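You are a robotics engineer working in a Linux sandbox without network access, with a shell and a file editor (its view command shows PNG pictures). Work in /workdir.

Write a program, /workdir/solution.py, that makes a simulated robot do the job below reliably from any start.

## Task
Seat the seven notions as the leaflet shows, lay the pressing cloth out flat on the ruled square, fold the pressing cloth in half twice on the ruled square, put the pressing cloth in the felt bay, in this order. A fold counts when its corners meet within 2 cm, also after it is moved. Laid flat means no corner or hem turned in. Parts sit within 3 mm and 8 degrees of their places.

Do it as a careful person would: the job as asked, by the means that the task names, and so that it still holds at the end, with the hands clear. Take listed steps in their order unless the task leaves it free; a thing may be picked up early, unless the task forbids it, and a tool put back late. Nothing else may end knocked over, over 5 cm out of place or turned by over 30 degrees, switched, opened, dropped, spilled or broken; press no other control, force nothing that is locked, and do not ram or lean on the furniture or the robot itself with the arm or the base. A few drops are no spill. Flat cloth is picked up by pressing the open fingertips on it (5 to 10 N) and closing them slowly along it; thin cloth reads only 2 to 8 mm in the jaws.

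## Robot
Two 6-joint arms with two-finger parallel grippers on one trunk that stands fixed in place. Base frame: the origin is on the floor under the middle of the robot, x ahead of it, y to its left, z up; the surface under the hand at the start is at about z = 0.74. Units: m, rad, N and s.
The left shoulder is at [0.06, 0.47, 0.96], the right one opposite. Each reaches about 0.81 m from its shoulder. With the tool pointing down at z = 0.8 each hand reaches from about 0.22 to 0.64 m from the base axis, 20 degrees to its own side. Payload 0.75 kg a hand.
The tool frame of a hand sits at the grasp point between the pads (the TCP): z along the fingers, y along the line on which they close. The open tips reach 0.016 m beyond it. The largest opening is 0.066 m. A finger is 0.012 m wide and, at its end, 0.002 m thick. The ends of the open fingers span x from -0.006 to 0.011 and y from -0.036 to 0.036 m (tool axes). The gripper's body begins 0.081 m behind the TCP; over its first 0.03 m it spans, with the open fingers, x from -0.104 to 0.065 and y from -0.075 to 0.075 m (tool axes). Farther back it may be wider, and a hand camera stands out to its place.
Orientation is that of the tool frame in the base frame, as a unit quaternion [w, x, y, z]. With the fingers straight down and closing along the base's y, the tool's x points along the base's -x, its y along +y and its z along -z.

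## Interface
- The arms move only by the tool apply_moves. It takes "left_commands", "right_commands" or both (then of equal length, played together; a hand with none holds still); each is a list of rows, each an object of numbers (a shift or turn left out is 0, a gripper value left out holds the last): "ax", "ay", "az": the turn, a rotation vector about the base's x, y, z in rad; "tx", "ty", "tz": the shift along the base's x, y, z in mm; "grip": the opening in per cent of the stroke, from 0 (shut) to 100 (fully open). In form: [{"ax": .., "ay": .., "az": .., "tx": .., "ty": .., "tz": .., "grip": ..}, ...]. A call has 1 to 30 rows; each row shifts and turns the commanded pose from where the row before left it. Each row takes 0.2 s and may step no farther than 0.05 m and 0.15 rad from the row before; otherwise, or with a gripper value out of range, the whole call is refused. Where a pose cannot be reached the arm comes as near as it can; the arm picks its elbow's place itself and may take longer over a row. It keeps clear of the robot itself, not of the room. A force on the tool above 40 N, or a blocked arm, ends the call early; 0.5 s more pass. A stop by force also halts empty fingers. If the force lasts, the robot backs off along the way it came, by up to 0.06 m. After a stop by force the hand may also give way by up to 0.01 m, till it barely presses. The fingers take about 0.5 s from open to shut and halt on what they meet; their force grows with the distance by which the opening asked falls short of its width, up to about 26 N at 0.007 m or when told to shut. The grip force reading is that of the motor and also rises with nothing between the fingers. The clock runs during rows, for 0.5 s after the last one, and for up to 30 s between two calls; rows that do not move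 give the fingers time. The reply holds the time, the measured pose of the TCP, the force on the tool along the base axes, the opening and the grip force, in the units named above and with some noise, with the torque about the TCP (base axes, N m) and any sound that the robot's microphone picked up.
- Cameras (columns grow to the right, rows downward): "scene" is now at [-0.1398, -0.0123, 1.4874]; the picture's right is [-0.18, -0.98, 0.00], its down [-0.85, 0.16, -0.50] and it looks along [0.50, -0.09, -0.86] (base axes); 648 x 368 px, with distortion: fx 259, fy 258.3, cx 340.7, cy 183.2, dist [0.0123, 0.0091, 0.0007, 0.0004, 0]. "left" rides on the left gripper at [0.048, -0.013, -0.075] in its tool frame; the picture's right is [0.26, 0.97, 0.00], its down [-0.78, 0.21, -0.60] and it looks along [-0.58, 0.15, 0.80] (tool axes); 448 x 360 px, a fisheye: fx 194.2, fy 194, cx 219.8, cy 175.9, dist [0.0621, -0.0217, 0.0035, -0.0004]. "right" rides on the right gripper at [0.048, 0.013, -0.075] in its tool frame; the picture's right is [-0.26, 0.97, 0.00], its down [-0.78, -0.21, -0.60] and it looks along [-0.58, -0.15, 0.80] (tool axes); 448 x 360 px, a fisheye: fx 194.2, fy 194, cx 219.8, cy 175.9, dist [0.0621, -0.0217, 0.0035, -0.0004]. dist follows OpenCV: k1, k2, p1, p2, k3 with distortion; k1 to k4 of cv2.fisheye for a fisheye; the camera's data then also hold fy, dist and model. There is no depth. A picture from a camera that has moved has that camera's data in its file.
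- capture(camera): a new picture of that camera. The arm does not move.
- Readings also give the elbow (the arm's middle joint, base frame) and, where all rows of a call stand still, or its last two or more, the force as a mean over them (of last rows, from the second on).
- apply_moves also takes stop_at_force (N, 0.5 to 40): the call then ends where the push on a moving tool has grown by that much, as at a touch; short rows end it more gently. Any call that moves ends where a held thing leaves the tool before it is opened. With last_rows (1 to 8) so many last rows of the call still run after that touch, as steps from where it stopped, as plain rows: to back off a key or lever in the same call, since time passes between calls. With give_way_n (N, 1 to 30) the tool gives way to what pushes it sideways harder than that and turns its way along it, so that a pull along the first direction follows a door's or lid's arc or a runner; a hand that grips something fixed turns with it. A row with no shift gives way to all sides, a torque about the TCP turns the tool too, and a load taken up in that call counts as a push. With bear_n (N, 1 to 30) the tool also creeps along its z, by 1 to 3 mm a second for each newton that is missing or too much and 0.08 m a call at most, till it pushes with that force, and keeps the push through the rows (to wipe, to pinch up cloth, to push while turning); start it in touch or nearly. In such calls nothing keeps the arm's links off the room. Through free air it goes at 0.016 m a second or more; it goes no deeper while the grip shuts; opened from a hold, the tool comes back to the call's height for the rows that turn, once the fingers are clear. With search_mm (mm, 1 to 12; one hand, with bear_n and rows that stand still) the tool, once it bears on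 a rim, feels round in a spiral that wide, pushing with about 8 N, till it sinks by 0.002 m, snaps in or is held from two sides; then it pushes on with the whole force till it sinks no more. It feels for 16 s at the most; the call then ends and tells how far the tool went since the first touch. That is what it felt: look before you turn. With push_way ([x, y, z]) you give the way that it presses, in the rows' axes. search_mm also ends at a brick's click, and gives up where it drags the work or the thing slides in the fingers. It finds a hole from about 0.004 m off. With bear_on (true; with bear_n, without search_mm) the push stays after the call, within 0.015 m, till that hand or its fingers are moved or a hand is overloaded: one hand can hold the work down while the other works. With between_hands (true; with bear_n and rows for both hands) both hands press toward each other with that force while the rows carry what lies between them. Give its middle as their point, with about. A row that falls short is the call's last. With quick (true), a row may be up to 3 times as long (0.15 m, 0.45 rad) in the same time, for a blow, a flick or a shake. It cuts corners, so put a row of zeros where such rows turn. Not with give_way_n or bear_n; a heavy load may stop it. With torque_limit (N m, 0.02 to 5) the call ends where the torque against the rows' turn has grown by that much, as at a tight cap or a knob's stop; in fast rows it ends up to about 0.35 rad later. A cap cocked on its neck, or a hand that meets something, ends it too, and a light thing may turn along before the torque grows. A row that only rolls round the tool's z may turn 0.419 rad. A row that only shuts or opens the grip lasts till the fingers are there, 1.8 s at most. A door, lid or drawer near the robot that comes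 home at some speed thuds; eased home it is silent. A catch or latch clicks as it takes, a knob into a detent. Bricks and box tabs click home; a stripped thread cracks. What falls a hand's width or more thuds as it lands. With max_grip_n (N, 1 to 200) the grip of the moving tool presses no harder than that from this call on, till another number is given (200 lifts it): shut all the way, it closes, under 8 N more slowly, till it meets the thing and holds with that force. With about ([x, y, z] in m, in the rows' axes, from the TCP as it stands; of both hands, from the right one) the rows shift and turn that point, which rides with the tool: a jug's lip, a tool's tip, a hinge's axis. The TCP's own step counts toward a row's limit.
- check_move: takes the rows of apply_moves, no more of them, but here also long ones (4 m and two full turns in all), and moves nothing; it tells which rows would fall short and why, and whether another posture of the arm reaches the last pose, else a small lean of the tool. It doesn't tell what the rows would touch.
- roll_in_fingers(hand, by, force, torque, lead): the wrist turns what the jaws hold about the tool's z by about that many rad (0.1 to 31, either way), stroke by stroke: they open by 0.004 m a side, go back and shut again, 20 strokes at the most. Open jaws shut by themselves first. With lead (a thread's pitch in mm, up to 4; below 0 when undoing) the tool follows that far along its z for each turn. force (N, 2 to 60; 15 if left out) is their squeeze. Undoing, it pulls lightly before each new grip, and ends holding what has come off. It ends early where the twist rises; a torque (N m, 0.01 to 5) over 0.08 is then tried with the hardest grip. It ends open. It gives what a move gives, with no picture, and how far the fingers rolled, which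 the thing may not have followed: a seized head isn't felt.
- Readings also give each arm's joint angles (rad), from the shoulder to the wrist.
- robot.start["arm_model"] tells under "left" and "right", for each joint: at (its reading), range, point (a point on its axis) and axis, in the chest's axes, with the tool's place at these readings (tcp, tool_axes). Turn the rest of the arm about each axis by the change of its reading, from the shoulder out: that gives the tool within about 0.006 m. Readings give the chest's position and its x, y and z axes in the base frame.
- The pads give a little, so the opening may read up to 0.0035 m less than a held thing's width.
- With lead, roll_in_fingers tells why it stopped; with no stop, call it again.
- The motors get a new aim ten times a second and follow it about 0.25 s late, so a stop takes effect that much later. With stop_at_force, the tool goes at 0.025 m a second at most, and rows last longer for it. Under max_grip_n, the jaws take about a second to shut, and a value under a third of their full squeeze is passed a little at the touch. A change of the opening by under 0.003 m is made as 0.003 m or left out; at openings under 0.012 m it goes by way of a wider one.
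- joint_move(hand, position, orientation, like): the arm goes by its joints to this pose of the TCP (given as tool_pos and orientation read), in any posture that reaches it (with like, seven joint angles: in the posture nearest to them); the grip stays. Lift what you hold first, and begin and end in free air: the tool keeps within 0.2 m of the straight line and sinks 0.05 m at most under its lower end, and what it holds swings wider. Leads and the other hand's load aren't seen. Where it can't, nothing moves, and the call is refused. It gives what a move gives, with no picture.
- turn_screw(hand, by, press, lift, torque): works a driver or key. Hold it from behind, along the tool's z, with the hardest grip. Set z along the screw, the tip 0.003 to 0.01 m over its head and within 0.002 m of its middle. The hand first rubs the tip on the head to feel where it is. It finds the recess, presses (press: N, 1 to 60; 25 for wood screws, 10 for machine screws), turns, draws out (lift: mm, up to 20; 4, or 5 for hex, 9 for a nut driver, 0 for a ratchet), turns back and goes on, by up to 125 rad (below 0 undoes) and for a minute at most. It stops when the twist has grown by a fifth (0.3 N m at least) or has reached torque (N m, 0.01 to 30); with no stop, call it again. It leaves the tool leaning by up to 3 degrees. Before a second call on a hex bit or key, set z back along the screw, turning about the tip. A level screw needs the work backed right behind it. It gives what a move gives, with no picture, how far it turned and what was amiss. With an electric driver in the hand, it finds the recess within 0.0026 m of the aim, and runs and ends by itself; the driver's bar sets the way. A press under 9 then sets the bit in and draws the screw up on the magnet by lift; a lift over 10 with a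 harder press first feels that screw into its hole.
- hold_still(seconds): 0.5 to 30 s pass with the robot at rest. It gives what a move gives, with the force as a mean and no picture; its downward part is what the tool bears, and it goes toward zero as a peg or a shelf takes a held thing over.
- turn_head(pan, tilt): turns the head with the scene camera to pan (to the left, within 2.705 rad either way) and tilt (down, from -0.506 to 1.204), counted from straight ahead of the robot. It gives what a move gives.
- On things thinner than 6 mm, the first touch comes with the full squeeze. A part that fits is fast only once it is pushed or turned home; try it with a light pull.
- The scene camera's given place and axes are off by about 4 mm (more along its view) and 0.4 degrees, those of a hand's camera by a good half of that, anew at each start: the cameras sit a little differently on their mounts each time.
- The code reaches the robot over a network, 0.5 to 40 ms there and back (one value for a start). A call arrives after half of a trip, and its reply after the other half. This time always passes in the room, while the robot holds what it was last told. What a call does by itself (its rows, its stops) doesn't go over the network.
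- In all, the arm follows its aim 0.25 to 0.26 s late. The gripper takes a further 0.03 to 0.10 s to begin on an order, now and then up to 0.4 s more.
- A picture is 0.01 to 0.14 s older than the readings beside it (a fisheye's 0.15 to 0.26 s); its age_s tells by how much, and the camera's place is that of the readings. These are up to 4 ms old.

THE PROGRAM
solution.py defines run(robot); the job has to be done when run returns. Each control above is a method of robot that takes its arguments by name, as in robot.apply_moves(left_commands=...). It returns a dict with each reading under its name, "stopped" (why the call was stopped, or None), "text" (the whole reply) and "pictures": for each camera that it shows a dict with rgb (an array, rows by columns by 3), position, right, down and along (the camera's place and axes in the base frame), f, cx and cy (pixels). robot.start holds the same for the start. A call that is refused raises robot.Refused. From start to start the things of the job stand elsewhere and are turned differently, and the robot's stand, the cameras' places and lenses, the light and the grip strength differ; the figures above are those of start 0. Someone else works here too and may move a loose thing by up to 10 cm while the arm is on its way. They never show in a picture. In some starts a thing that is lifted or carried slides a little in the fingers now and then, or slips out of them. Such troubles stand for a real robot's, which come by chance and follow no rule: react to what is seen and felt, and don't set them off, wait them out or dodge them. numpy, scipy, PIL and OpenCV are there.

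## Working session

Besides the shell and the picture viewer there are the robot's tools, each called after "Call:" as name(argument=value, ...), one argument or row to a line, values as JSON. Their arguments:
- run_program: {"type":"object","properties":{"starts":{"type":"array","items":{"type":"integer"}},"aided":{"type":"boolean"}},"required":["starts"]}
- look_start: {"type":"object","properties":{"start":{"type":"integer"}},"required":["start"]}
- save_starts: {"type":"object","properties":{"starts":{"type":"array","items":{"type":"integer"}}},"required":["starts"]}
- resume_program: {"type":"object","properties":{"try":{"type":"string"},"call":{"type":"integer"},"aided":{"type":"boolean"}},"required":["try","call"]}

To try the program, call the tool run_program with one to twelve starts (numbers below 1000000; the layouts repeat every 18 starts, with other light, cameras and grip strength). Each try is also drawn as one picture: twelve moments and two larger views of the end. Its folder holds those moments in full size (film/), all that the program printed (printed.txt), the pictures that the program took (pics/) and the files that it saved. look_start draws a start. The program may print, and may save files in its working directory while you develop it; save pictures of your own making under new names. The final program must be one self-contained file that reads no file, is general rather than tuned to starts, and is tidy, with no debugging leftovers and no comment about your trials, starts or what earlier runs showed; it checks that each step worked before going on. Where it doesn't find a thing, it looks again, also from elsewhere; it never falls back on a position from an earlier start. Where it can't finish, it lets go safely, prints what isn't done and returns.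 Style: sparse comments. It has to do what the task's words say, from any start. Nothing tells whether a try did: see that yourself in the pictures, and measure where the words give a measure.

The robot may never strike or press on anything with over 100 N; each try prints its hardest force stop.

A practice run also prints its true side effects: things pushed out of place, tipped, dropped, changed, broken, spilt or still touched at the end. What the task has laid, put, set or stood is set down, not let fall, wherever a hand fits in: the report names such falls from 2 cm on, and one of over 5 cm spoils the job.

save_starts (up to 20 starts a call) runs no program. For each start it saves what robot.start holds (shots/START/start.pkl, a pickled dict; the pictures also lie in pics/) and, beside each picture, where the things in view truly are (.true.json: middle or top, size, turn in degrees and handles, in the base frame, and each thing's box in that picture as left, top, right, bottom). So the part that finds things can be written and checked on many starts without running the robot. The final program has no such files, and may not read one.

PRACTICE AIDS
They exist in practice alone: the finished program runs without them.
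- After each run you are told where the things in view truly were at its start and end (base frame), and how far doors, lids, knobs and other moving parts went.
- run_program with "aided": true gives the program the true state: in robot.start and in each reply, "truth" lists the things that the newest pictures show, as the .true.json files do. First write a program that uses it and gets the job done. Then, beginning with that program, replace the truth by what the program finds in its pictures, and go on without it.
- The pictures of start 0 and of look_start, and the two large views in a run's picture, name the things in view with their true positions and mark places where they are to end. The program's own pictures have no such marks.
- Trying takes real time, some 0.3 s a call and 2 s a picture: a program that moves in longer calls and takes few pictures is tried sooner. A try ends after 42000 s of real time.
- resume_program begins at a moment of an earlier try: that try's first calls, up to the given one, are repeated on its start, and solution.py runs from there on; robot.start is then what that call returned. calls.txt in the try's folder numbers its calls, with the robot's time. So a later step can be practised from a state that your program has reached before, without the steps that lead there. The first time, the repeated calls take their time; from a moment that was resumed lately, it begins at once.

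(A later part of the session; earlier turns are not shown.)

```bash
cd /workdir; cat src/d_cloth_sight.py src/b_robot.py
```

```text
CLOTH = 0.3
CHECK = CLOTH / 8
BAND = 0.0165
UNMATCHED = 1.1


def tints(rgb):
    """How green and how blue each pixel is, whatever its brightness."""
    r, g, b = np.moveaxis(rgb, -1, 0)
    level = (r + g + b) / 3 + 10
    return (g - (r + b) / 2) / level, (b - r) / level


def soft_step(x, width):
    return 0.5 + 0.5 * np.tanh(x / width)


def stripes(u, width):
    """1 on the gingham's blue bands; u runs from a hem that begins with a white one."""
    return soft_step(BAND / 2 - np.abs(wrap(u + BAND / 2, CHECK)), width)


def find_checks(view, mat):
    """Where the cloth's blue checks lie, on the ruled square or off it."""
    plan = Plan(mat.p[0] + np.array([-0.25, 0.3]), mat.p[1] + np.array([-0.56, 0.7]), 0.003, TABLE + 0.008)
    rgb = plan.draw(view, blur(view.rgb, 0.6))
    blue, level = tints(rgb)[1].astype(np.float32), rgb.mean(-1)
    blue = np.where(level > 0.4 * np.median(level), np.maximum(blue, 0), 0).astype(np.float32)
    checks = (cv2.morphologyEx(blue, cv2.MORPH_TOPHAT, disc(6)) > 0.17) & (blue > 0.22)
    checks &= cv2.dilate(level, disc(5)) > 1.1 * np.median(level)
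    count, parts = cv2.connectedComponents(cv2.dilate(checks.astype(np.uint8), disc(6)))
    spots = cv2.connectedComponents(checks.astype(np.uint8))[1]
    votes = [0] + [len(np.unique(spots[checks & (parts == i)])) for i in range(1, count)]
    return plan.points[checks & (parts == np.argmax(votes))] if max(votes) >= 6 else None


def pink_tray_edge(view, mat):
    """How far left of the middle of the ruled square the notions tray begins."""
    plan = Plan(mat.p[0] + np.array([-0.17, 0.02]), mat.p[1] + np.array([0.12, 0.27]), 0.002, TABLE + 0.01)
    green, blue = tints(plan.draw(view, blur(view.rgb, 0.8)))
    pink = cv2.morphologyEx((green / 2 + 0.75 * blue < -0.06).astype(np.uint8), cv2.MORPH_OPEN, disc(4)) > 0
    return min(mat.local(plan.points[pink])[:, 1], default=0.27) - 0.003


class Corner:
    """Where two hems meet; blue tells for each whether it begins with a blue band."""

    def __init__(self, p, hems, blue=(0, 0), misfit=0.0):
        self.p, self.hems, self.blue, self.misfit = p, hems, blue, misfit
        self.inward = unit(unit(hems).sum(0))
        self.tip = p

    @property
    def short(self):
        return (self.tip - self.p) @ self.inward

    def next_to(self, other):
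        return max(self.misfit, other.misfit) < UNMATCHED and (sum(self.blue) + sum(other.blue)) % 2 == 1


class ClothMap:
    """The cloth on the ruled square, seen from above; free is the span of y that the trays leave uncovered."""

    def __init__(self, view, mat, cell=0.0015, height=0.001, free=(-1, 1)):
        self.view, self.mat = view, mat
        self.plan = plan = Plan(mat.p[0] + np.array([-0.24, 0.24]), mat.p[1] + np.array([-0.25, 0.25]), cell, TABLE + height)
        rgb = plan.draw(view, blur(view.rgb, 0.5))
        green, blue = tints(rgb)
        level = rgb.mean(-1)
        local = mat.local(plan.points)
        self.on_mat = (np.abs(local[..., :2]) < MAT / 2 - 0.003).all(-1) & (free[0] < local[..., 1]) & (local[..., 1] < free[1])
        bare = self.on_mat & (green > 0.11) & (level > 50)
        bright, tint = (np.median(level[bare]), np.median(green[bare])) if bare.sum() > 100 else (150, 0.16)
        self.seen = cv2.erode((level > np.where(blue > 0.35, 0.22, 0.42) * bright).astype(np.uint8), disc(2)) > 0
        unruled = cv2.morphologyEx(np.where(self.seen, green, 0).astype(np.float32), cv2.MORPH_CLOSE, disc(2))
        self.cover = np.clip((0.75 - unruled / tint) / 0.55, 0, 1)
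        self.blue = np.clip(blue * self.cover, -0.1, 1).astype(np.float32)
        checks = (self.blue > 0.25) & self.seen & (self.cover > 0.5)
        beyond = cv2.dilate(checks.astype(np.uint8), disc(int(0.02 / cell))) > 0
        mask = np.where(self.on_mat, self.cover > 0.5, beyond) & self.seen
        count, parts = cv2.connectedComponents(cv2.morphologyEx(mask.astype(np.uint8), cv2.MORPH_OPEN, disc(2)))
        votes = np.bincount(parts[checks & self.on_mat], minlength=count) * (np.arange(count) > 0)
        self.mask = ndimage.binary_fill_holes((votes > 0.15 * votes.max())[parts])
        self.area = self.mask.sum() * cell ** 2
        self.layers = np.dstack([self.cover, self.blue, self.seen, self.seen & self.on_mat]).astype(np.float32)
        rim = self.mask & ~ndimage.binary_erosion(self.mask)
        self.rim = plan.points[rim & ndimage.binary_erosion(self.seen & self.on_mat, iterations=2)]
        self.enclosed = len(self.rim) / max(rim.sum(), 1)

    def sheet(self):
        """The four corners of spread or folded cloth: near left, near right, far right, far left."""
        if self.area < 0.012:
            return None
        box = cv2.boxPoints(cv2.minAreaRect((1e3 * self.plan.points[self.mask][:, :2]).astype(np.float32))) / 1e3
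        box = np.c_[box, np.full(4, self.plan.z)]
        box = box[np.argsort([(bearing(self.mat.R.T @ (p - box.mean(0))) - np.pi / 2) % (2 * np.pi) for p in box])]
        guesses = [Corner(p, unit([box[(i + 1) % 4] - p, box[i - 1] - p]), misfit=np.inf) for i, p in enumerate(box)]
        return [self.square_corner(guess) or guess for guess in guesses]

    def dent(self, corners):
        """How far the outline strays inside the straight sides between these corners."""
        sides = np.float32([1e3 * corner.p[:2] for corner in corners])
        return max(cv2.pointPolygonTest(sides, tuple(1e3 * p[:2]), True) for p in self.rim) / 1e3

    def square_corner(self, guess, start=0.035):
        """Where the hems near a guessed corner would meet, and the tip that the cloth has there."""
        p, hems = guess.p, unit(guess.hems)
        for band in (0.04, 0.02, 0.012):
            along = np.linalg.solve(hems[:, :2].T, (self.rim - p)[:, :2].T)
            lines = []
            for u, v in (along, along[::-1]):
                near = (u > start) & (u < start + 0.08) & (np.abs(v) < band) & (v < u - 0.01)
                if near.sum() < 8 or np.ptp(u[near]) < 0.02:
                    return None
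                slope = np.cov(u[near], v[near])[0, 1] / (np.var(u[near]) + 0.007 ** 2)
                lines.append((slope, v[near].mean() - slope * u[near].mean()))
            (a, b), (c, d) = lines
            p = p + np.linalg.solve([[1, -c], [-a, 1]], [d, b]) @ hems
            hems = unit(np.array([[1, a], [c, 1]]) @ hems)
        corner = Corner(p, hems)
        corner.tip = self.tip(corner, 0.07)
        return None if corner.tip is None else corner

    def tip(self, corner, within):
        """The outline's outermost point near a corner."""
        near = self.rim[length(self.rim - corner.p) < within]
        depth = near @ corner.inward
        return near[depth < depth.min() + 0.002].mean(0) if len(near) > 5 else None

    def outermost(self, p, inward, within):
        near = self.plan.points[self.mask & (length(self.plan.points - p) < within)]
        return near[near @ inward < (near @ inward).min() + 0.0015].mean(0) if len(near) > 50 else None

    def hem_near(self, p, inward, within=0.02):
        """The point of the outline that lies inward or outward of p."""
        u, v = ((self.rim - p) @ np.c_[np.cross(UP, inward), inward]).T
        near = (np.abs(u) < within) & (np.abs(v) < 0.03)
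        return at_height(p + inward * np.median(v[near]), TABLE) if near.sum() > 10 else None

    def shift_since(self, earlier, p):
        """How far the cloth that lay round p on the earlier map has moved."""
        centre = self.plan.index(p)
        patch, field = (np.dstack([cv2.getRectSubPix(np.float32(layer * cloth.mask), (size, size), tuple(map(float, centre)))
                                   for layer in (cloth.cover, cloth.blue)]) for cloth, size in ((earlier, 55), (self, 99)))
        best = cv2.minMaxLoc(cv2.matchTemplate(field, patch, cv2.TM_SQDIFF))[2]
        return self.plan.point(centre + best - 22) - self.plan.point(centre)

    def blue_side(self, way):
        """This direction or its opposite, whichever leads to the hem that begins with a blue band."""
        border = self.mask & ~ndimage.binary_erosion(self.mask, disc(int(0.012 / self.plan.cell)))
        u = (self.plan.points[border] - self.plan.points[self.mask].mean(0)) @ way
        return way * np.sign(self.blue[border][u > 0.11].mean() - self.blue[border][u < -0.11].mean())

    def band_edge(self, p, inward, blue_side):
        """The nearest point along the hem at which a blue band ends toward the blue side, as one does in its middle."""
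        along = np.cross(UP, inward) * np.sign(np.cross(UP, inward) @ blue_side)
        u, v = lattice(np.arange(-CHECK, CHECK, 0.001), np.arange(0.002, 0.002 + CHECK, 0.002)).T
        _, blue, seen, _ = sample(self.layers, self.plan.index(p + np.outer(u, along) + np.outer(v, inward))).T
        waves = np.array([np.ones_like(u)] + [f(2 * np.pi * t / CHECK) for t in (u, v) for f in (np.cos, np.sin)])
        _, a, b, _, _ = np.linalg.lstsq((waves * seen).T, blue * seen, rcond=None)[0]
        return p + along * wrap(np.arctan2(b, a) * CHECK / (2 * np.pi) + BAND / 2, CHECK) * (np.hypot(a, b) > 0.04)

    def corners(self, near=None, within=np.inf):
        """The outline's points, those first that look most like the cloth's own corners."""
        found = []
        reach = int(0.02 / self.plan.cell)
        for outline in cv2.findContours(self.mask.astype(np.uint8), cv2.RETR_EXTERNAL, cv2.CHAIN_APPROX_NONE)[0]:
            points = self.plan.point(outline[:, 0])
            a, b = unit(np.roll(points, reach, 0) - points), unit(np.roll(points, -reach, 0) - points)
            sharp = ndimage.gaussian_filter1d((a * b).sum(1), 2, mode="wrap")
            inside = sample(self.mask.astype(np.float32), self.plan.index(points + 0.008 * unit(a + b))) > 0.5
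            for i in np.flatnonzero((sharp == ndimage.maximum_filter1d(sharp, reach, mode="wrap")) & (sharp > -0.55) & inside):
                if near is None or length(points[i] - near) < within:
                    found.append(self.match(points[i], unit(a[i] + b[i])))
        return sorted(found, key=lambda c: c.misfit + (0 if near is None else length(c.p - near)))

    def match(self, p, inward):
        """Fits the gingham's corner patterns to the outline's point p and keeps the best."""
        u, v = np.meshgrid(*[np.arange(-0.009, 0.056, 0.003)] * 2)
        weight = np.exp(-(np.maximum(u, 0) ** 2 + np.maximum(v, 0) ** 2) / (2 * 0.035 ** 2))
        soft = np.clip(1.0 * length(p - self.view.pose.p) / self.view.focal[0], 0.002, 0.004)
        wedge = soft_step(u, soft) * soft_step(v, soft)
        inner = weight * soft_step(u - 0.002, 0.001) * soft_step(v - 0.002, 0.001)
        angles = bearing(inward) + np.array([np.pi / 4, -np.pi / 4])

        def frame(x):
            return p - 0.002 * inward + np.r_[x[:2] * 0.005, 0], heading(angles + 0.15 * x[2:4]) * (1 + 0.07 * x[4:, None])

        def misses(x, pattern):
            origin, hems = frame(x)
            cover, blue, seen, known = np.moveaxis(sample(self.layers, self.plan.index(
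                origin + u[..., None] * hems[0] + v[..., None] * hems[1])), -1, 0)
            w = inner * seen + 1e-6
            blue, pattern = (z - np.average(z, weights=w) for z in (blue, pattern))
            blue, pattern = (z / np.sqrt((w * z * z).sum() + 1e-4) for z in (blue, pattern))
            outline = np.where(known > 0.5, cover - wedge, 0.25) * np.sqrt(weight / weight.sum()) * 5
            return np.r_[outline.ravel(), (1.3 * np.sqrt(w) * (blue - pattern)).ravel(), 0.1 * x]

        best = Corner(*frame(np.zeros(6)), misfit=UNMATCHED)
        for blue in itertools.product((0, 1), repeat=2):
            a, b = (stripes(z - BAND * k, soft) for z, k in zip((u, v), blue))
            x, cost = descend(lambda x: misses(x, a * b + 0.2 * (a + b)), np.zeros(6))
            if cost < best.misfit:
                best = Corner(*frame(x), blue, cost)
        return best
JOINTS = [0, 1, 3, 4, 5, 6]
PLAY = np.array([5.0, 10.0, 9.0, 1.0, 2.0, 2.0]) * 1e-3
STIFFNESS = np.array([60.0, 220.0, 250.0, 25.0, 25.0, 10.0])
# Joint zeros, sag of shoulder and elbow, tool offset, base offset and base yaw.
ARM_SPREAD = np.r_[np.radians([1.5, 1, 1, 4, 3, 3]), 0.01, 0.02, [0.001] * 3, [0.006] * 3, 0.006, 0.006, 0.002, 0.006]
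DRAG = 0.45
PAD = np.array([0.003, 0.0, 0.0])
TIP = 0.016
OPENING = 0.066
REACH = 0.575
FINGER_OUTLINE = np.array([[-0.0115, 0.0356, -0.0141], [-0.0009, 0.0326, 0.0153],
                           [0.0089, 0.0329, 0.016], [0.0119, 0.0438, -0.0027]])
BODY = np.array([[[-0.04, -0.075, -0.12], [0.04, 0.075, -0.081]], [[-0.04, -0.04, -0.23], [0.062, 0.04, -0.065]],
                 [[-0.107, -0.035, -0.18], [0, 0.035, -0.095]]])
PLATFORM = Solid(flat_pose(0, 0, 0), [-0.5, -0.8, -0.2], [0.172, 0.8, 0.095])


def finger_points(width, side):
    back, across, outer = lattice(np.r_[0:0.04:0.004, 0.04:0.1:0.01], [0, 0.5, 1], [0, 0.5, 1]).T
    return np.c_[(0.006 + 0.15 * back) * across - (0.004 + 0.36 * back) * (1 - across),
                 side * (width / 2 + outer * np.minimum(0.002 + 0.48 * back, 0.042)), TIP - back]


def hand_points(width):
    """Points on the fingers and on the gripper's body, in the frame of the pads."""
    body = [lattice(*(np.linspace(a, b, n) for a, b, n in zip(*box, (7, 7, 3)))) for box in BODY]
    return np.concatenate([finger_points(width, side) for side in (1, -1)] + body)


def hand_solids(pose):
    return [Solid(pose, *box) for box in BODY]


def clearance(pose, width, solids):
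    points = pose(hand_points(width))
    return min(solid.gap(points) for solid in solids)


def tool_axes(yaw, lean=(0.0, 0.0)):
    """Fingers down with the camera looking toward yaw, then leaning so that they point along lean."""
    return turn([lean[1], -lean[0], 0.0]) @ turn(UP * yaw) @ DOWN


def yaw_and_lean(R):
    angle = np.arccos(np.clip(-R[2, 2], -1, 1))
    lean = unit(R[:2, 2]) * angle
    return bearing(-(turn([-lean[1], lean[0], 0.0]) @ R)[:, 0]), lean


class Arm:
    """An arm whose true pose is learnt from its camera; poses are those of the middle of its pads."""

    def __init__(self, name, start):
        model, chest = start["arm_model"][name], np.array(start["chest position"])
        self.name, self.side = name, 1 if name == "left" else -1
        self.zero = np.array(model["at"])[JOINTS]
        self.limits = np.array(model["range"])[JOINTS]
        self.pivots = np.array(model["point"])[JOINTS] + chest
        self.axes = unit(np.array(model["axis"])[JOINTS])
        u, _, v = np.linalg.svd(np.array(model["tool_axes"]).T)
        self.rest = Pose(np.array(model["tcp"]) + chest, u @ v)
        self.shoulder = self.pivots[1]
        self.errors, self.doubt = np.zeros(len(ARM_SPREAD)), np.diag(ARM_SPREAD ** 2)
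        self.mount_error = np.zeros(3)
        self.slack, self.strain = np.zeros(6), np.zeros(6)
        self.read(start)

    def read(self, reply):
        w, x, y, z = reply[self.name + "_orientation"]
        self.reading = Pose(reply[self.name + "_tool_pos"], Rotation.from_quat([x, y, z, w]).as_matrix())
        angles = np.array(reply[self.name + "_joint angles"])[JOINTS]
        self.q = self.solve(self.reading, angles, lambda q: self.nominal(q)[0])
        self.pose = self.true(self.q)
        self.width = reply[self.name + "_grip_width"]
        self.force = np.array(reply[self.name + "_force"])

    def nominal(self, q):
        R, t, axes, pivots = np.eye(3), np.zeros(3), [], []
        for axis, pivot, angle in zip(self.axes, self.pivots, q - self.zero):
            axes.append(R @ axis)
            pivots.append(R @ pivot + t)
            R = R @ turn(axis * angle)
            t = pivots[-1] - R @ pivot
        pose = Pose(t, R) * self.rest
        return pose, np.vstack([np.cross(axes, pose.p - np.array(pivots)).T, np.array(axes).T])

    def true(self, q, errors=None):
        e = self.errors if errors is None else errors
        bent = q + e[:6]
        bent[1:3] += e[6:8] * self.nominal(q)[1][2, 1:3]
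        return Pose(e[14:17], turn(UP * e[17])) * self.nominal(bent)[0] * Pose(e[8:11] + PAD, turn(e[11:14]))

    def solve(self, goal, q, forward=None):
        forward = forward or self.true
        for _ in range(12):
            miss = forward(q).twist_to(goal)
            if length(miss) < 2e-5:
                break
            J = self.nominal(q)[1]
            q = q + np.clip(np.linalg.solve(J.T @ J + 1e-5 * np.eye(6), J.T @ miss), -0.4, 0.4)
        return q

    def learn(self, twist, info):
        slope = np.stack([self.pose.twist_to(self.true(self.q, self.errors + 1e-5 * e)) / 1e-5
                          for e in np.eye(len(self.errors))], 1)
        info = info @ np.linalg.inv(np.eye(6) + np.diag([0.0005 ** 2] * 3 + [0.002 ** 2] * 3) @ info)
        self.doubt = np.linalg.inv(np.linalg.inv(self.doubt) + slope.T @ info @ slope)
        self.errors = self.errors + self.doubt @ slope.T @ info @ twist
        self.doubt += np.diag((ARM_SPREAD / 50) ** 2)
        self.pose = self.true(self.q)

    def outward(self, p):
        return bearing(np.asarray(p)[:2] - self.shoulder[:2])

    def lean_to_reach(self, p, limit=REACH):
        """The least outward lean with which the pads get to p."""
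        way = heading(self.outward(p))
        for angle in np.radians(np.arange(0, 90, 1.0)):
            if length(p - 0.2 * (way * np.sin(angle) - UP * np.cos(angle)) - self.shoulder) < limit:
                break
        return way[:2] * angle

    def over(self, p, yaw=None):
        p = np.array(p, float)
        return Pose(p, tool_axes(self.outward(p) if yaw is None else yaw, self.lean_to_reach(p)))

    def reaches(self, pose, limit=REACH + 0.008):
        return length(pose([0, 0, -0.2]) - self.shoulder) < limit

    def between(self, a, b, part):
        (yaw_a, lean_a), (yaw_b, lean_b) = yaw_and_lean(a.R), yaw_and_lean(b.R)
        yaw_a, yaw_b = (self.outward(p) + wrap(yaw - self.outward(p)) for p, yaw in ((a.p, yaw_a), (b.p, yaw_b)))
        return Pose(a.p + (b.p - a.p) * part, tool_axes(yaw_a + (yaw_b - yaw_a) * part, lean_a + (lean_b - lean_a) * part))

    def rows(self, poses, loads):
        """Rows through these poses that press down with these loads and allow for friction in the joints and below."""
        rows, q, slack = [], self.q, self.slack
        last = self.nominal(q + slack + self.strain)[0]
        for pose, before, load in zip(poses, poses[:1] + poses, loads):
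            ahead = self.solve(pose, q)
            slack = np.clip(slack + np.clip(8 * (ahead - q), -1.2 * PLAY, 1.2 * PLAY), -PLAY, PLAY)
            J = self.nominal(ahead)[1][:3]
            way = (pose.p - before.p) * [1, 1, 0]
            self.strain = load * (DRAG * way / max(length(way), 0.002) - UP) @ J / STIFFNESS
            q, command = ahead, self.nominal(ahead + slack + self.strain)[0]
            step = last.twist_to(command)
            step /= max(1, length(step[:3]) / 0.049, length(step[3:]) / 0.148)
            last = last.nudged(step)
            rows.append(dict(zip(("tx", "ty", "tz", "ax", "ay", "az"), map(float, step * [1e3, 1e3, 1e3, 1, 1, 1]))))
        return rows, q + slack


class Rig:
    def __init__(self, robot):
        self.robot = robot
        self.left, self.right = self.arms = [Arm(name, robot.start) for name in ("left", "right")]
        self.scene_fix = Pose(np.zeros(3), np.eye(3))
        self.gains = {camera: np.ones(3) for camera in ("scene", "left", "right")}
        self.mat = self.tray = None
        self.fixtures = []
        self.cloth_y, self.free = 0.0, (-1, 1)

    def take(self, reply):
        for arm in self.arms:
            arm.read(reply)
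            if reply["stopped"]:
                arm.slack, arm.strain = np.zeros(6), np.zeros(6)
        self.reply = reply
        return not reply["stopped"] and "out of reach" not in reply["text"]

    def play(self, paths, grips=None, loads=0.0, **options):
        """Runs one pose a row for each arm; False if the call stopped or fell short.

        Cloth that shifts between moving fingers stops a call as if it had been lost, so the rows then go on.
        """
        first, count = 0, len(next(iter(paths.values())))
        while first < count:
            commands, aims = {}, {}
            for arm, poses in paths.items():
                rows, aims[arm] = arm.rows(poses[first:first + 30], np.broadcast_to(loads, count)[first:])
                if grips and arm in grips:
                    for row, width in zip(rows, np.broadcast_to(grips[arm], count)[first:]):
                        row["grip"] = float(np.clip(100 * width / OPENING, 0, 100))
                commands[arm.name + "_commands"] = rows
            done = self.take(self.robot.apply_moves(**commands, **options))
            for arm, aim in aims.items():
                arm.slack, arm.strain = np.clip(aim - arm.q, -PLAY, PLAY) * done, arm.strain * done
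            shifted = grips and re.search(r"row (\d+).*held thing left", self.reply["stopped"] or "")
            if not (done or shifted):
                if "other arm" in self.reply["text"]:
                    self.part()
                return False
            first += 30 if done else int(shifted[1])
        return True

    def part(self):
        """Frees hands that are in each other's way."""
        x, y, _ = 8 * unit(at_height(self.left.pose([0, 0, -0.12]) - self.right.pose([0, 0, -0.12]), 0))
        self.take(self.robot.apply_moves(**{arm.name + "_commands": [{"tx": float(arm.side * x), "ty": float(arm.side * y), "tz": 2.0}] * 3
                                            for arm in self.arms}))

    def move(self, routes, step=0.03, grips=None, **options):
        """Takes the arms together along lists of waypoints, easing in and out."""
        routes = {arm: [arm.pose] + (route if isinstance(route, list) else [route]) for arm, route in routes.items()}
        legs = []
        for i in range(len(next(iter(routes.values()))) - 1):
            size = 1e-4
            for arm, route in routes.items():
                swing = 4 * length(route[i].twist_to(arm.between(route[i], route[i + 1], 0.25))[3:])
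                size = max(size, length(route[i + 1].p - route[i].p) / step, swing / min(0.11, 8 * step))
            legs.append(size)
        marks = np.r_[0, np.cumsum(legs)]
        speeds = np.ones(int(np.ceil(marks[-1])))
        if marks[-1] * step > 0.012 and step > 0.006:
            speeds = np.r_[0.4, speeds, 0.5, 0.2, 0.05]
        places = np.interp(np.cumsum(speeds) / speeds.sum() * marks[-1], marks, np.arange(len(marks)))
        paths = {arm: [arm.between(route[i], route[i + 1], t - i) for t in places for i in [min(int(t), len(legs) - 1)]]
                 for arm, route in routes.items()}
        return self.play(paths, grips, **options)

    def settle(self, goals, within=0.0015, tries=4):
        for _ in range(tries):
            misses = {arm: arm.pose.twist_to(goal) for arm, goal in goals.items()}
            off = {arm: goals[arm] for arm, miss in misses.items() if length(miss[:3]) > within or length(miss[3:]) > 0.015}
            if not off:
                return True
            if not self.move(off, step=0.01):
                return False
        return False

    def go(self, arm, route, step=0.03, width=None, within=0.004):
        route = route if isinstance(route, list) else [route]
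        done = self.move({arm: route}, step, None if width is None else {arm: width})
        if done:
            self.settle({arm: route[-1]}, within)
        return done

    def grip(self, widths, rows=1, **options):
        """Takes the fingers to these openings, evenly over the rows."""
        commands = {arm.name + "_commands": [{"grip": float(np.clip(100 * w / OPENING, 0, 100))}
                                             for w in np.linspace(arm.width, width, rows + 1)[1:]]
                    for arm, width in widths.items()}
        return self.take(self.robot.apply_moves(**commands, **options))

    def let_go(self, arms, width, rows=3):
        for _ in range(3):
            self.grip({arm: width for arm in arms}, rows)
            if all(arm.width > width - 0.004 for arm in arms):
                return

    def pause(self, seconds=0.5):
        self.take(self.robot.hold_still(seconds=seconds))

    def look(self, arm):
        self.pause()
        view = View(self.robot.capture(camera=arm.name)["pictures"][arm.name], self.gains[arm.name])
        view.mount = (arm.reading.inverse() * view.pose).shifted(-PAD - arm.mount_error)
        view.opening = arm.width
        return view.placed(arm.pose * view.mount)

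    def scene(self):
        view = View(self.robot.capture(camera="scene")["pictures"]["scene"], self.gains["scene"])
        return view.placed(self.scene_fix * view.pose)

    def park(self, *arms):
        routes = {}
        for arm in arms:
            rest = arm.over([0.33, arm.side * 0.5, 1.02], 0.0)
            if length(rest.p - arm.pose.p) > 0.03:
                routes[arm] = [arm.pose.shifted(UP * np.clip(0.9 - arm.pose.p[2], 0, 0.2)), rest]
        if routes:
            self.move(routes, step=0.035)

    def make_way(self, arm):
        self.park(*(other for other in self.arms if other is not arm))


def tip_of(arm):
    return arm.pose([0, 0, TIP])


def fingers_offset(view):
    """How far the open fingers lie from where the camera's given mount puts them."""
    curves = []
    for side in (1, -1):
        corners = FINGER_OUTLINE * [1, side, 1] - PAD
        for a, b, count in zip(corners, corners[1:], (14, 6, 14)):
            ends = [a + (b - a) * 0.15, b - (b - a) * 0.15]
            curves.append(segment(*ends[::-side], count))
    points, along = joined(curves)
    view, grey = view.placed(view.mount), view.rgb.mean(-1) / 255
    fit = Fit(lambda x: (view.project(points + x), view.project(points + x + 1e-4 * along)),
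              lambda uv: rise(sample(grey, uv)), [0.003] * 3, [12, 8, 4, 2], least=0.08)
    return fit.x if fit.good.mean() > 0.7 else None
```

```bash
cd /workdir; cat x.sh devhook.py common.py e70.py e75.py; cat last.py hw2.py zc.py cm.py
```

```text
#!/bin/bash
cd /workdir; cat common.py $1 > e.py; python3 build.py e.py $2
import pickle, traceback, time
np.set_printoptions(precision=4,suppress=True,linewidth=170)
LOG=[]; RIG=None
_init=Rig.__init__
def _spy_init(s,r):
    global RIG
    _init(s,r); RIG=s
Rig.__init__=_spy_init
class Spy:
    def __init__(s,r): s.r=r; s.start=r.start; s.Refused=r.Refused; s.n=0; s.truth={}; s.note(r.start); s.clock=0
    def note(s,rep):
        for t in rep.get('truth',None) or []: s.truth[t['name']]=t
    def __getattr__(s,k):
        f=getattr(s.r,k)
        def g(**kw):
            rep=f(**kw); s.n+=1; s.note(rep); s.clock=rep.get('clock',s.clock)
            if k!='check_move' and (rep['stopped'] or 'out of reach' in rep['text']):
                print('   [call',s.n,'stop]',rep['stopped'],[l[:150] for l in rep['text'].split('\n') if 'out of reach' in l])
            if 'sound' in rep['text'] or 'heard' in rep['text']: print('   [call',s.n,']',[l[:150] for l in rep['text'].split('\n') if 'sound' in l or 'heard' in l])
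            return rep
        return g
def keep(tag,view,**extra):
    v=copy.copy(view); d=dict(tag=tag,scale=0.85,mat=None if RIG is None or RIG.mat is None else (RIG.mat.p,RIG.mat.R),call=SPY.n,jpg=cv2.imencode('.png',np.clip(v.rgb*0.85,0,255).round().astype(np.uint8))[1].tobytes(),p=v.pose.p,R=v.pose.R,focal=v.focal,centre=v.centre,dist=v.dist,fisheye=v.fisheye,truth=copy.deepcopy(SPY.truth),**extra)
    if hasattr(v,'mount'): d['mount']=(v.mount.p,v.mount.R); d['opening']=v.opening
    LOG.append(d)
def state(rig):
    return dict(clock=SPY.clock,room=(float(rig.cloth_y),tuple(map(float,rig.free))),tray=rig.tray and (rig.tray.p.tolist(),rig.tray.R.tolist()),mat=(rig.mat.p.tolist(),rig.mat.R.tolist()),fix=(rig.scene_fix.p.tolist(),rig.scene_fix.R.tolist()),gains={k:v.tolist() for k,v in rig.gains.items()},arms=[(a.errors.tolist(),a.doubt.tolist(),a.mount_error.tolist()) for a in rig.arms])
def restore(rig,s):
    rig.mat=Pose(*s['mat']); rig.scene_fix=Pose(*s['fix']); rig.gains.update({k:np.array(v) for k,v in s.get('gains',{}).items()})
    for a,(e,d,m) in zip(rig.arms,s['arms']): a.errors=np.array(e); a.doubt=np.array(d); a.mount_error=np.array(m); a.pose=a.true(a.q)
    global NOTIONS
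    NOTIONS=[]
    if s.get('tray'):
        rig.tray=Pose(*s['tray']); NOTIONS=the_notions()
        for n in NOTIONS: n.seated=True; n.pose=rig.tray*Pose(n.seat,np.eye(3))
        if 'room' in s: rig.cloth_y,rig.free=s['room']; rig.fixtures=tray_solids(rig.tray,NOTIONS)+[Solid(rig.mat,[-0.22,rig.free[1]+0.008,0],[0.05,0.5,0.013])]
        else: make_room(rig,NOTIONS)
STATES={}
def mark(rig,tag):
    STATES[SPY.n]=state(rig); print('== call',SPY.n,'t',SPY.clock,tag)
BRIEF=[]
def devrun(robot,body):
    global SPY
    import io, contextlib
    SPY=Spy(robot); out=io.StringIO()
    with contextlib.redirect_stdout(out):
        try: body(SPY)
        except Failed as e: print(traceback.format_exc()[-1500:]); BRIEF.append('FAILED '+str(e))
        except Exception: print(traceback.format_exc()[-2500:]); BRIEF.append(traceback.format_exc()[-700:])
    pickle.dump((LOG,STATES),open('log.pkl','wb')); open('log.txt','w').write(out.getvalue())
    print('\n'.join(BRIEF) if BRIEF else out.getvalue())
BRIEF2=[]
import sys
_scene=Rig.scene; _lom=look_on_mat
def _tag(): 
    f=sys._getframe(2)
    f=f.f_back if f.f_code.co_name=='close_map' else f
    return f.f_code.co_name+'<'+f.f_back.f_code.co_name
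def _s(rig):
    v=_scene(rig); keep('scene '+_tag(),v); return v
Rig.scene=_s
def look_on_mat(rig,arm):
    v=_lom(rig,arm); keep(arm.name[0].upper()+' '+_tag(),v,sure=v.sure); return v
def DEV(tag,cams=''):
    keep(tag,_scene(RIG)); t=SPY.truth.get('pressing cloth')
    for a in RIG.arms:
        if a.name[0] in cams: keep(a.name[0].upper()+' '+tag,RIG.look(a))
    if t: print(SPY.n,tag,(1e3*(np.array(t['own_corners'])-SPY.truth['ruled square']['top'])).round().astype(int).tolist(),t['lies_open'],t['top_z'],[a.width for a in RIG.arms])
def resume(robot):
    rig=Rig(robot); k=min(STATES_AT,key=lambda c:abs(c-robot.start['clock'])); restore(rig,STATES_AT[k]); print('state at',k,robot.start['clock']); BRIEF2.append(f"dt {robot.start['clock']-k:.1f}"); _scene(rig)
    return rig,rig.left,rig.right
def begin(robot):
    rig=Rig(robot); L,R=rig.arms
    rig.park(L,R); calibrate_scene(rig); calibrate_arm(rig,R); rig.park(R); calibrate_arm(rig,L); mark(rig,'calibrated')
    return rig,L,R
real_run=run
def run(robot): devrun(robot,body)
_pinch=pinch; PICS=False
def pinch(rig,poses,*a,**k):
    r=_pinch(rig,poses,*a,**k)
    for arm,pose in poses.items():
        y,l=yaw_and_lean(pose.R)
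        print(SPY.n,'pinch',arm.name,(1e3*rig.mat.local(pose([0,0,TIP]))).round(),'yaw',round(np.degrees(y)),'lean',round(np.degrees(length(l))),'drift',(1e3*(arm.pose.p-pose.p)).round(),'w',arm.width,r)
        if PICS: keep(arm.name[0].upper()+' pinched',rig.look(arm))
    return r
def tip_pose(arm,p,yaw=None,margin=0.0):
    lean=arm.lean_to_reach(p+UP*TIP,REACH-margin)
    R=tool_axes(arm.outward(p) if yaw is None else yaw,lean)
    return Pose(p-R@[0.001,0,TIP]+UP*0.005*np.sin(length(lean)),R)
def put(rig,arm,pose,load,width=0.0):
    rig.move({arm:[arm.pose.shifted(UP*np.clip(0.82-arm.pose.p[2],0,1)),pose.shifted(UP*0.06),pose.shifted(UP*0.025)]},0.03,{arm:width})
    rig.settle({arm:pose.shifted(UP*0.025)},0.002,3)
    rig.play({arm:[pose.shifted(UP*z) for z in (0.018,0.01,0.004,0.001,0,0)]},loads=np.array([0,0,0,0,0.5,1])*load)
def closeup(rig,arm,p,tag):
    pose=arm.over(at_height(p,0.82)-0.02*heading(arm.outward(p)))
    rig.go(arm,[arm.pose.shifted(UP*np.clip(0.82-arm.pose.p[2],0,1)),pose],width=OPENING,within=0.01); v=look_on_mat(rig,arm); LOG[-1]['tag']=tag; LOG[-1]['spot']=p
    t=SPY.truth['pressing cloth']; C=(1e3*(np.array(t['own_corners'])-SPY.truth['ruled square']['top'])).round().astype(int)
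    print(SPY.n,tag,C[np.argmin(length(C-1e3*rig.mat.local(p)))].tolist(),t['lies_open'])
def wipe(rig,arm,a,b,load,width=0.0,yaw=None):
    put(rig,arm,tip_pose(arm,a,yaw),load,width)
    n=int(length(b-a)/0.006)
    ok=rig.play({arm:[tip_pose(arm,p,yaw) for p in np.linspace(a,b,n)]},loads=load)
    rig.move({arm:arm.pose.shifted(UP*0.05)},0.02)
def flick(rig,arm,a,out,yaw,load=4):
    put(rig,arm,tip_pose(arm,a,yaw),load,0.014)
    w=np.linspace(0.014,0.066,12)
    rig.play({arm:[tip_pose(arm,a+out*(x-0.014)/2,yaw) for x in w]},{arm:w},loads=load)
    rig.move({arm:arm.pose.shifted(UP*0.05)},0.02)
def own(rig,i=None):
    C=np.array(SPY.truth['pressing cloth']['own_corners'])-SPY.truth['ruled square']['top']+rig.mat.p
    return C if i is None else C[i]
def sides(rig):
    C=own(rig); return (1e3*length((C-np.roll(C,-1,0))[:,:2])).round().tolist()
WATCH=set()
def watch(name,cams=''):
    f=globals()[name]
    def g(*a,**k):
        r=f(*a,**k); DEV('mid '+name,cams)
        print('      tips',[(1e3*RIG.mat.local(tip_of(x))).round().astype(int).tolist() for x in RIG.arms]); return r
    globals()[name]=g
_tip=ClothMap.tip
def loud_tips():
    def t(s,c,w):
        r=_tip(s,c,w)
        if s.view.fisheye: print('   tip',None if r is None else (1e3*s.mat.local(r)[:2]).round().tolist(),s.view.sure)
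        return r
    ClothMap.tip=t
def gaps(rig):
    C=own(rig); print('gaps',{f'{i}{j}':(round(1e3*length((C[i]-C[j])[:2])),round(1e3*length(C[i]-C[j]))) for i,j in itertools.combinations(range(4),2) if length(C[i]-C[j])<0.12})
def mm(p): return (1e3*RIG.mat.local(p)).round().astype(int).tolist()
def loud_loads():
    f=Rig.play
    def g(s,paths,grips=None,loads=0.0,**k):
        r=f(s,paths,grips,loads,**k)
        if np.any(loads):
            print('   load',[(a.name[0],mm(P[0]([0,0,TIP])),mm(P[-1]([0,0,TIP])),(1e3*(tip_of(a)-P[-1]([0,0,TIP]))).round(1).tolist(),a.force.tolist()) for a,P in paths.items()])
        return r
    Rig.play=g
def watchm(cls,name,cams=''):
    f=getattr(cls,name)
    def g(*a,**k):
        r=f(*a,**k); DEV('mid '+name,cams)
        print('      tips',[mm(tip_of(x)) for x in RIG.arms],r); return r
    setattr(cls,name,g)
_sq=ClothMap.square_corner
def loud_square():
    def t(s,*a):
        r=_sq(s,*a)
        if s.view.fisheye: print('   square',mm(a[0].p)[:2],None if r is None else (mm(r.p)[:2],mm(r.tip)[:2]),s.view.sure)
        return r
    ClothMap.square_corner=t
def loud_crease(rig,c,tag):
    print('  ',tag,[mm(p)[:2] for p in c.ends.values()],[(int(np.degrees(yaw_and_lean(p.R)[0])),int(np.degrees(length(yaw_and_lean(p.R)[1])))) for p in c.poses.values()])
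    hover(rig,c.poses); [look_on_mat(rig,a) for a in rig.arms]
    c.take(); DEV('shut'); c.hang(); DEV('hanging'); keep('held',rig.look(rig.right)); c.lay(); rig.park(*rig.arms); DEV('laid'); gaps(rig); mark(rig,tag)
def brief(tag):
    v=_scene(RIG); keep(tag,v); C=(1e3*(np.array(SPY.truth['pressing cloth']['own_corners'])-SPY.truth['ruled square']['top'])).round().astype(int)
    print(SPY.n,tag,C.tolist(),'top z',round(1e3*(SPY.truth['pressing cloth']['top_z']-TABLE)),[round(1e3*a.width,1) for a in RIG.arms])
def side_look(rig,p,tag='held side'):
    R=rig.right; Rr=tool_axes(np.pi/2,[0,0.55]); pose=Pose(at_height(p,TABLE+0.02)-[0,0.03,0]-Rr@[0,0,TIP],Rr)
    rig.go(R,[R.pose.shifted(UP*np.clip(0.84-R.pose.p[2],0,1)),pose.shifted(UP*0.06),pose],width=OPENING,within=0.01); keep(tag,rig.look(R))
def tell(tag,sort=False):
    T=(1e3*RIG.mat.local(own(RIG))).round().astype(int); g=[int(length(a-b)) for a,b in itertools.combinations(T,2) if length(a-b)<110]
    BRIEF.append(f"{SPY.n} {tag} {str(T.tolist()).replace(' ','')} top {round(1e3*(SPY.truth['pressing cloth']['top_z']-TABLE))} w {[round(1e3*a.width,1) for a in RIG.arms]} gap {g if len(g)<3 else max(g)}")
def reset_strip(rig,home,ahead):
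    L,R=rig.arms; left=np.cross(UP,ahead)
    for _ in range(2):
        T=own(rig); far,near=T[:2],T[2:]
        if far[0]@ahead<near[0]@ahead: far,near=near,far
        if min(length(T[0]-T[3]),length(T[1]-T[2]))>0.294: return
        f=far[np.argmin(far@ahead)]; n=near[np.argmax(near@ahead)]
        paths={}
        for arm,p,s in ((R,f,1),(L,n,-1)):
            off=-s*0.025*ahead+0.03*left
            paths[arm]=[fingertip(arm,at_height(q,TABLE)) for q in np.linspace(p+off,home+s*0.156*ahead+off,10)]
        hover(rig,{a:p[0] for a,p in paths.items()},0.0); draw_along(rig,paths)
def corners_mm():
    return (1e3*(np.array(SPY.truth['pressing cloth']['own_corners'])-SPY.truth['ruled square']['top'])).round().astype(int)
def note(tag,ok=True):
    mark(RIG,tag)
    if 'pressing cloth' not in SPY.truth: BRIEF2.append(f"{SPY.n} {tag}{'' if ok else ' NO'}"); return
    T=corners_mm(); g=sorted(int(length(a-b)) for a,b in itertools.combinations(T,2) if length(a-b)<100); g=g[-1:] if len(g)>2 else g
    print('   ',T.tolist(),'top',round(1e3*(SPY.truth['pressing cloth']['top_z']-TABLE)),g)
    BRIEF2.append(f"{SPY.n} {tag}{'' if ok else ' NO'} {g or SPY.truth['pressing cloth']['lies_open']}")
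def wrap_fn(name,f,cls=None):
    o=getattr(cls,name) if cls else globals()[name]
    def g(*a,**k):
        r=o(*a,**k); f(r,*a); return r
    setattr(cls,name,g) if cls else globals().__setitem__(name,g)
LAST={}
def say(name,f=lambda r:r,cls=None): wrap_fn(name,lambda r,*a:print(SPY.n,name,None if r is None else f(r),[round(1e3*x.width,1) for x in RIG.arms]),cls)
def shape():
    c=LAST['cloth']; C=c.sheet(); LOG[-1]['tag']='state'; print('    area',round(c.area/0.09,3),C and round(1e3*c.dent(C)),C and [(mm(k.p)[:2],round(1e3*k.short)) for k in C])
wrap_fn('survey',lambda r,*a:LAST.update(cloth=r))
def told(r,c,sh):
    if LAST.get('told') is not c and sh!=WHOLE: LAST['told']=c; note({STRIP:'f1',TURNED_STRIP:'turn',QUARTER:'f2'}[sh],r); shape()
    elif not r: print('   not',sh)
wrap_fn('lies_as',told)
wrap_fn('smooth',lambda r,*a:(note('flat',r is not None),shape()))
wrap_fn('hang_and_lay',lambda r,*a:r or note('hang',False))
wrap_fn('stow',lambda r,*a:note('stowed',r))
wrap_fn('make_room',lambda r,*a:'STATE' in globals() or note('seated'))
for n in 'sweep_out pinch_edge lay_out release_cloth shift_corner shift_cloth take_two_corners first_fold second_fold take_folded shake_out put_down'.split(): say(n)
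say('loose_corner',lambda p:mm(p)[:2]); say('close_look',lambda c:(mm(c.p)[:2],round(1e3*c.short)))
wrap_fn('choose_pair',lambda *a:LOG[-1].update(tag='state pair'))
say('choose_pair',lambda r:([(mm(c.p)[:2],c.blue,float(round(c.misfit,2))) for c in r[:2]],r[2]))
say('landing',lambda e:([mm(tip_of(x)) for x in RIG.arms],[mm(p)[:2] for p in e.values()],'pressing cloth' in SPY.truth and corners_mm().tolist()),Page)
say('take',cls=Page); say('take',cls=Crease)
def body(robot):
    try: chain(robot)
    finally:
        if Q.get('brief'): BRIEF.append(' | '.join(BRIEF2))
def chain(robot):
    exec(Q.get('do',''),globals())
    if 'STATE' not in globals() and not Q.get('cloth'):
        n=[0]
        def limit(*a):
            n[0]+=1
            if n[0]>Q.get('rounds',2): raise Failed('dev limit')
            return _saf(*a)
        _saf=spread_and_fold; globals()['spread_and_fold']=limit
        return real_run(robot)
    global NOTIONS
    if Q.get('cloth'):
        rig,L,R=begin(robot); NOTIONS=the_notions(); find_tray(rig,NOTIONS); make_room(rig,NOTIONS)
    else: rig,L,R=resume(robot)
    S=Q.get('first',0); cloth=None
    if S:
        steps=[(first_fold,WHOLE,STRIP),(turn_strip,STRIP,TURNED_STRIP),(second_fold,TURNED_STRIP,QUARTER)]
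        cloth=smooth(rig) if S==1 else survey(rig)
        for step in steps[max(S-2,0):Q.get('last',9)-1]: cloth=reshape(rig,cloth,*step)
        if Q.get('last',9)<5 or (cloth is not None and stow(rig,cloth,NOTIONS)): return
    for k in range(Q.get('rounds',3 if S==0 else 0)):
        if Q.get('last')==1:
            if hang_and_lay(rig,min(0.4*(k+Q.get('k',0)),1.2)) and smooth(rig): return
            continue
        cloth=spread_and_fold(rig,min(0.4*(k+Q.get('k',0)),1.2))
        if cloth is not None and stow(rig,cloth,NOTIONS): return
_pe=pinch_edge
def body(robot):
    rig,L,R=resume(robot); home=None
    for i,q in enumerate(Q):
        K=dict(load=4,th=0.0005,arch=0.024,bite=0.057,fe=0.016); K.update(q)
        cloth=survey(rig); c=cloth.sheet(); ahead=lengthwise(c); left=np.cross(UP,ahead); page=Page(rig,ahead)
        T=own(rig); T=T[np.argsort(T@ahead)]; home=T[2:].mean(0) if home is None else home
        near={L:at_height(c[0].p,TABLE),R:at_height(T[0],TABLE)}; Page.ARCH=K['arch']; Page.FROM_END=K['fe']
        n0=[0]
        def pe(rig,spots,bite,shut,lean,load,th):
            r=_pe(rig,spots,K['bite'],shut,lean,K['load'],K['th']); n0[0]=[a.force.round().tolist() for a in rig.arms]; return True
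        globals()['pinch_edge']=pe
        T0=own(rig); page.raise_end(near); arched=near; d=(1e3*(own(rig)-T0)@ahead).round()
        page.take(arched); pass
        w=[round(1e3*a.width,1) for a in rig.arms]
        rig.move({a:a.pose.shifted(UP*0.004-ahead*0.02) for a in rig.arms},0.004)
        keep('held',rig.look(R),spot=tip_of(R)); T=own(rig); T=T[np.argsort(T@ahead)]
        BRIEF.append(f"{list(q.values())} moved {d} w {w} over {(1e3*(T[:2]-tip_of(R))).round().tolist()}".replace('.0','').replace('. ',' '))
        rig.let_go(rig.arms,0.016,2); rig.move({a:[a.pose.shifted(s) for s in (-0.035*page.inward[a]+UP*0.004,-0.04*page.inward[a]+UP*0.07)] for a in rig.arms},0.008)
        T=own(rig); f=T[np.argsort(T@ahead)][2:].mean(0)
        paths={a:[fingertip(a,at_height(p+left*y-0.03*ahead,TABLE)) for p in np.linspace(f,home,8)] for a,y in ((R,0.075),)}
        rig.park(L); draw_along(rig,paths)
    survey(rig); tell('end')
from dev import *
# last.py RUN:call[,RUN:call...]  -> the kept pictures at those calls (scene ones zoomed on the cloth)
ims=[]
for a in sys.argv[1].split(','):
    r,calls=a.split(':'); V=views(r)
    for c in calls.split('+'):
        v=min(V,key=lambda v:abs(v.call-int(c)))
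        if v.fisheye: im=upright(v)[:,44:404]
        else:
            t=v.truth.get('pressing cloth'); P=np.array(t['own_corners'])+v.mat.p-v.truth['ruled square']['top'] if t else None
            c0=v.project(v.mat.p[None]+[[0,float(sys.argv[3]) if len(sys.argv)>3 else 0,0]])[0].astype(int); rr=75; o=np.maximum(c0-rr,0); S=360/(2*rr); im=big(v.rgb[o[1]:o[1]+2*rr,o[0]:o[0]+2*rr],S)
            if t: dots(im,v.project(P)-o,S,r=2.5)
        ims.append(label(im,f'{r} {v.call} {v.tag[:22]}'))
show('a',montage(ims,int(sys.argv[2]) if len(sys.argv)>2 else 4,1.0))
from dev import *
V=[v for r in sys.argv[1].split(',') for v in views(r) if v.fisheye and v.tag.startswith('held')]
ims=[]
for v in V:
    tool=v.pose*v.mount.inverse(); p=at_height(tool([0,0,TIP]),0); p[2]=max(TABLE+0.012,tool([0,0,TIP])[2]-0.03)
    p=getattr(v,"spot",p)
    ims.append(label(zoom(v,p,(0.1 if "side" in v.tag else float(sys.argv[2])),int(sys.argv[4]) if len(sys.argv)>4 else 220)[0],f'{v.call} {v.tag}'))
show('a',montage(ims,int(sys.argv[3]) if len(sys.argv)>3 else 4,1.0))
from dev import *
# zc.py RUN:call+call,... half which(near|far|mid) cols : zoom of kept pictures on the cloth's true corners
ims=[]; half=float(sys.argv[2]); which=sys.argv[3]
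for a in sys.argv[1].split(','):
    r,calls=a.split(':'); V=views(r)
    for c in calls.split('+'):
        v=min(V,key=lambda v:abs(v.call-int(c))) if c.isdigit() else [v for v in V if c in v.tag][-1]
        P=tpos(v,'pressing cloth','own_corners'); P=P[np.argsort(P[:,0])]
        p={'near':P[:2].mean(0)+[0.02,0,0],'far':P[2:].mean(0),'mid':P.mean(0)}[which]
        if v.tag.startswith('L') and which=='near': p=p+[0,0.14,0]
        im,_=zoom(v,p,half,300); ims.append(label(im,f'{r} {v.call} {v.tag[:20]}'))
show('a',montage(ims,int(sys.argv[4]) if len(sys.argv)>4 else 4,1.0))
from dev import *
# cm.py RUN calls [height] : top views with rim
V=[v for v in views(sys.argv[1]) if v.call in eval(sys.argv[2])]
ims=[]
for v in V:
    c=ClothMap(v,v.mat,0.001,float(sys.argv[3]) if len(sys.argv)>3 else 0.001)
    im=np.clip(c.plan.draw(v),0,255).astype(np.uint8); im[c.mask&~ndimage.binary_erosion(c.mask)]=(255,255,0)
    i=c.plan.index(c.rim).round().astype(int); im[i[:,1],i[:,0]]=(255,0,0)
    C=np.array(v.truth['pressing cloth']['own_corners'])+v.mat.p-v.truth['ruled square']['top']
    dots(im,c.plan.index(C),1,(255,0,255),2)
    ims.append(label(im[::-1,::-1],f'{v.call} {v.tag} {getattr(v,"sure","")}'))
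show('a',montage(ims,3,1.0))
```

```bash
cd /workdir; sed -i 's/return 0.004 < arm.width < 0.012 and rig.move({arm: route}, 0.012) and arm.width > 0.004/return 0.0033 < arm.width < 0.012 and rig.move({arm: route}, 0.012) and arm.width > 0.0033/' src/h_fold.py; ./p.sh e75.py 140 'Q=[dict(fe=0.021),dict(fe=0.025),dict(fe=0.021),dict(fe=0.025),dict(fe=0.023)]'
```

```text
(no output)
```

Call:
resume_program(
  try="140_start1",
  call=608,
  aided=true,
)

```text
start 1: the program ran to its end; ended at 1351 s after 243 calls; force stops 0; side effects: none; picture: runs/163_start1/film.png
truly, at the start (base frame, m): blue cotton reel middle [0.292, 0.122, 0.764], turned 109.0 degrees; red cotton reel middle [0.392, 0.318, 0.764], turned -97.0 degrees; black cotton reel middle [0.354, 0.274, 0.764], turned 96.0 degrees; tailors thimble middle [0.338, 0.137, 0.755], turned -102.0 degrees; round tape measure middle [0.301, 0.314, 0.755], turned -97.0 degrees; little pincushion middle [0.29, 0.23, 0.763], turned -97.0 degrees; chalk pen middle [0.244, 0.203, 0.776], turned -31.0 degrees; pressing cloth middle [0.52, 0.291, 0.756], its own corners [[0.473, 0.396, 0.741], [0.46, 0.25, 0.74], [0.578, 0.237, 0.741], [0.589, 0.386, 0.741]], 30% lying open; ruled square top [0.4, -0.13, 0.74], turned -90.0 degrees; felt bay top [0.475, -0.465, 0.748], turned -90.0 degrees; pink notions tray middle [0.33, 0.23, 0.746], turned -97.0 degrees; leaflet middle [0.694, -0.098, 0.873], turned -96.0 degrees; patched orange t-shirt middle [0.756, 0.271, 0.778], its own corners (two of the hem, then the upper outer ends) [[0.786, 0.248, 0.745], [0.728, 0.259, 0.745], [0.661, 0.238, 0.745], [0.806, 0.314, 0.745]], the middle of its top edge [0.721, 0.275, 0.804], 17% lying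 open; mending basket middle [0.745, 0.265, 0.767], turned -90.0 degrees
truly, at the end (base frame, m): blue cotton reel middle [0.32, -0.377, 0.768], turned 31.0 degrees; red cotton reel middle [0.32, -0.437, 0.768], turned 97.0 degrees; black cotton reel middle [0.32, -0.496, 0.768], turned 45.0 degrees; tailors thimble middle [0.32, -0.557, 0.759], turned 141.0 degrees; round tape measure middle [0.261, -0.387, 0.759], turned -89.0 degrees; little pincushion middle [0.261, -0.472, 0.767], turned 156.0 degrees; chalk pen middle [0.262, -0.551, 0.78], turned -120.0 degrees; pressing cloth middle [0.423, -0.084, 0.742], its own corners [[0.573, -0.166, 0.742], [0.572, -0.163, 0.741], [0.275, -0.143, 0.745], [0.278, -0.144, 0.746]], 51% lying open; ruled square top [0.4, -0.13, 0.74], turned -90.0 degrees; felt bay top [0.473, -0.466, 0.748], turned -90.0 degrees; wooden fitting tray middle [0.408, -0.466, 0.758], turned -90.0 degrees; pink notions tray middle [0.33, 0.229, 0.746], turned -97.0 degrees
[021] moved [ 0  0 13 23.] w [2.1, 2.1] over [[-32, -18, 10], [-30, -19, 10]]
[025] moved [-1 -1 12 13.] w [2.1, 2.1] over [[-34, -13, 4], [-29, -21, 10]]
[021] moved [1 1 6 7.] w [1.8, 1.8] over [[-18, -14, 13], [-16, -10, 8]]
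[025] moved [-1 -1 15 14.] w [9.1, 2.3] over [[-33, -15, -10], [-17, -13, 13]]
[023] moved [ 1  0 19  8.] w [9.9, 2.3] over [[-36, -10, 1], [-33, -13, 12]]
243 end [[173,-36,2],[172,-33,1],[-125,-13,5],[-122,-14,6]] top 15 w [16.1, 0.0] gap [3, 3]
```

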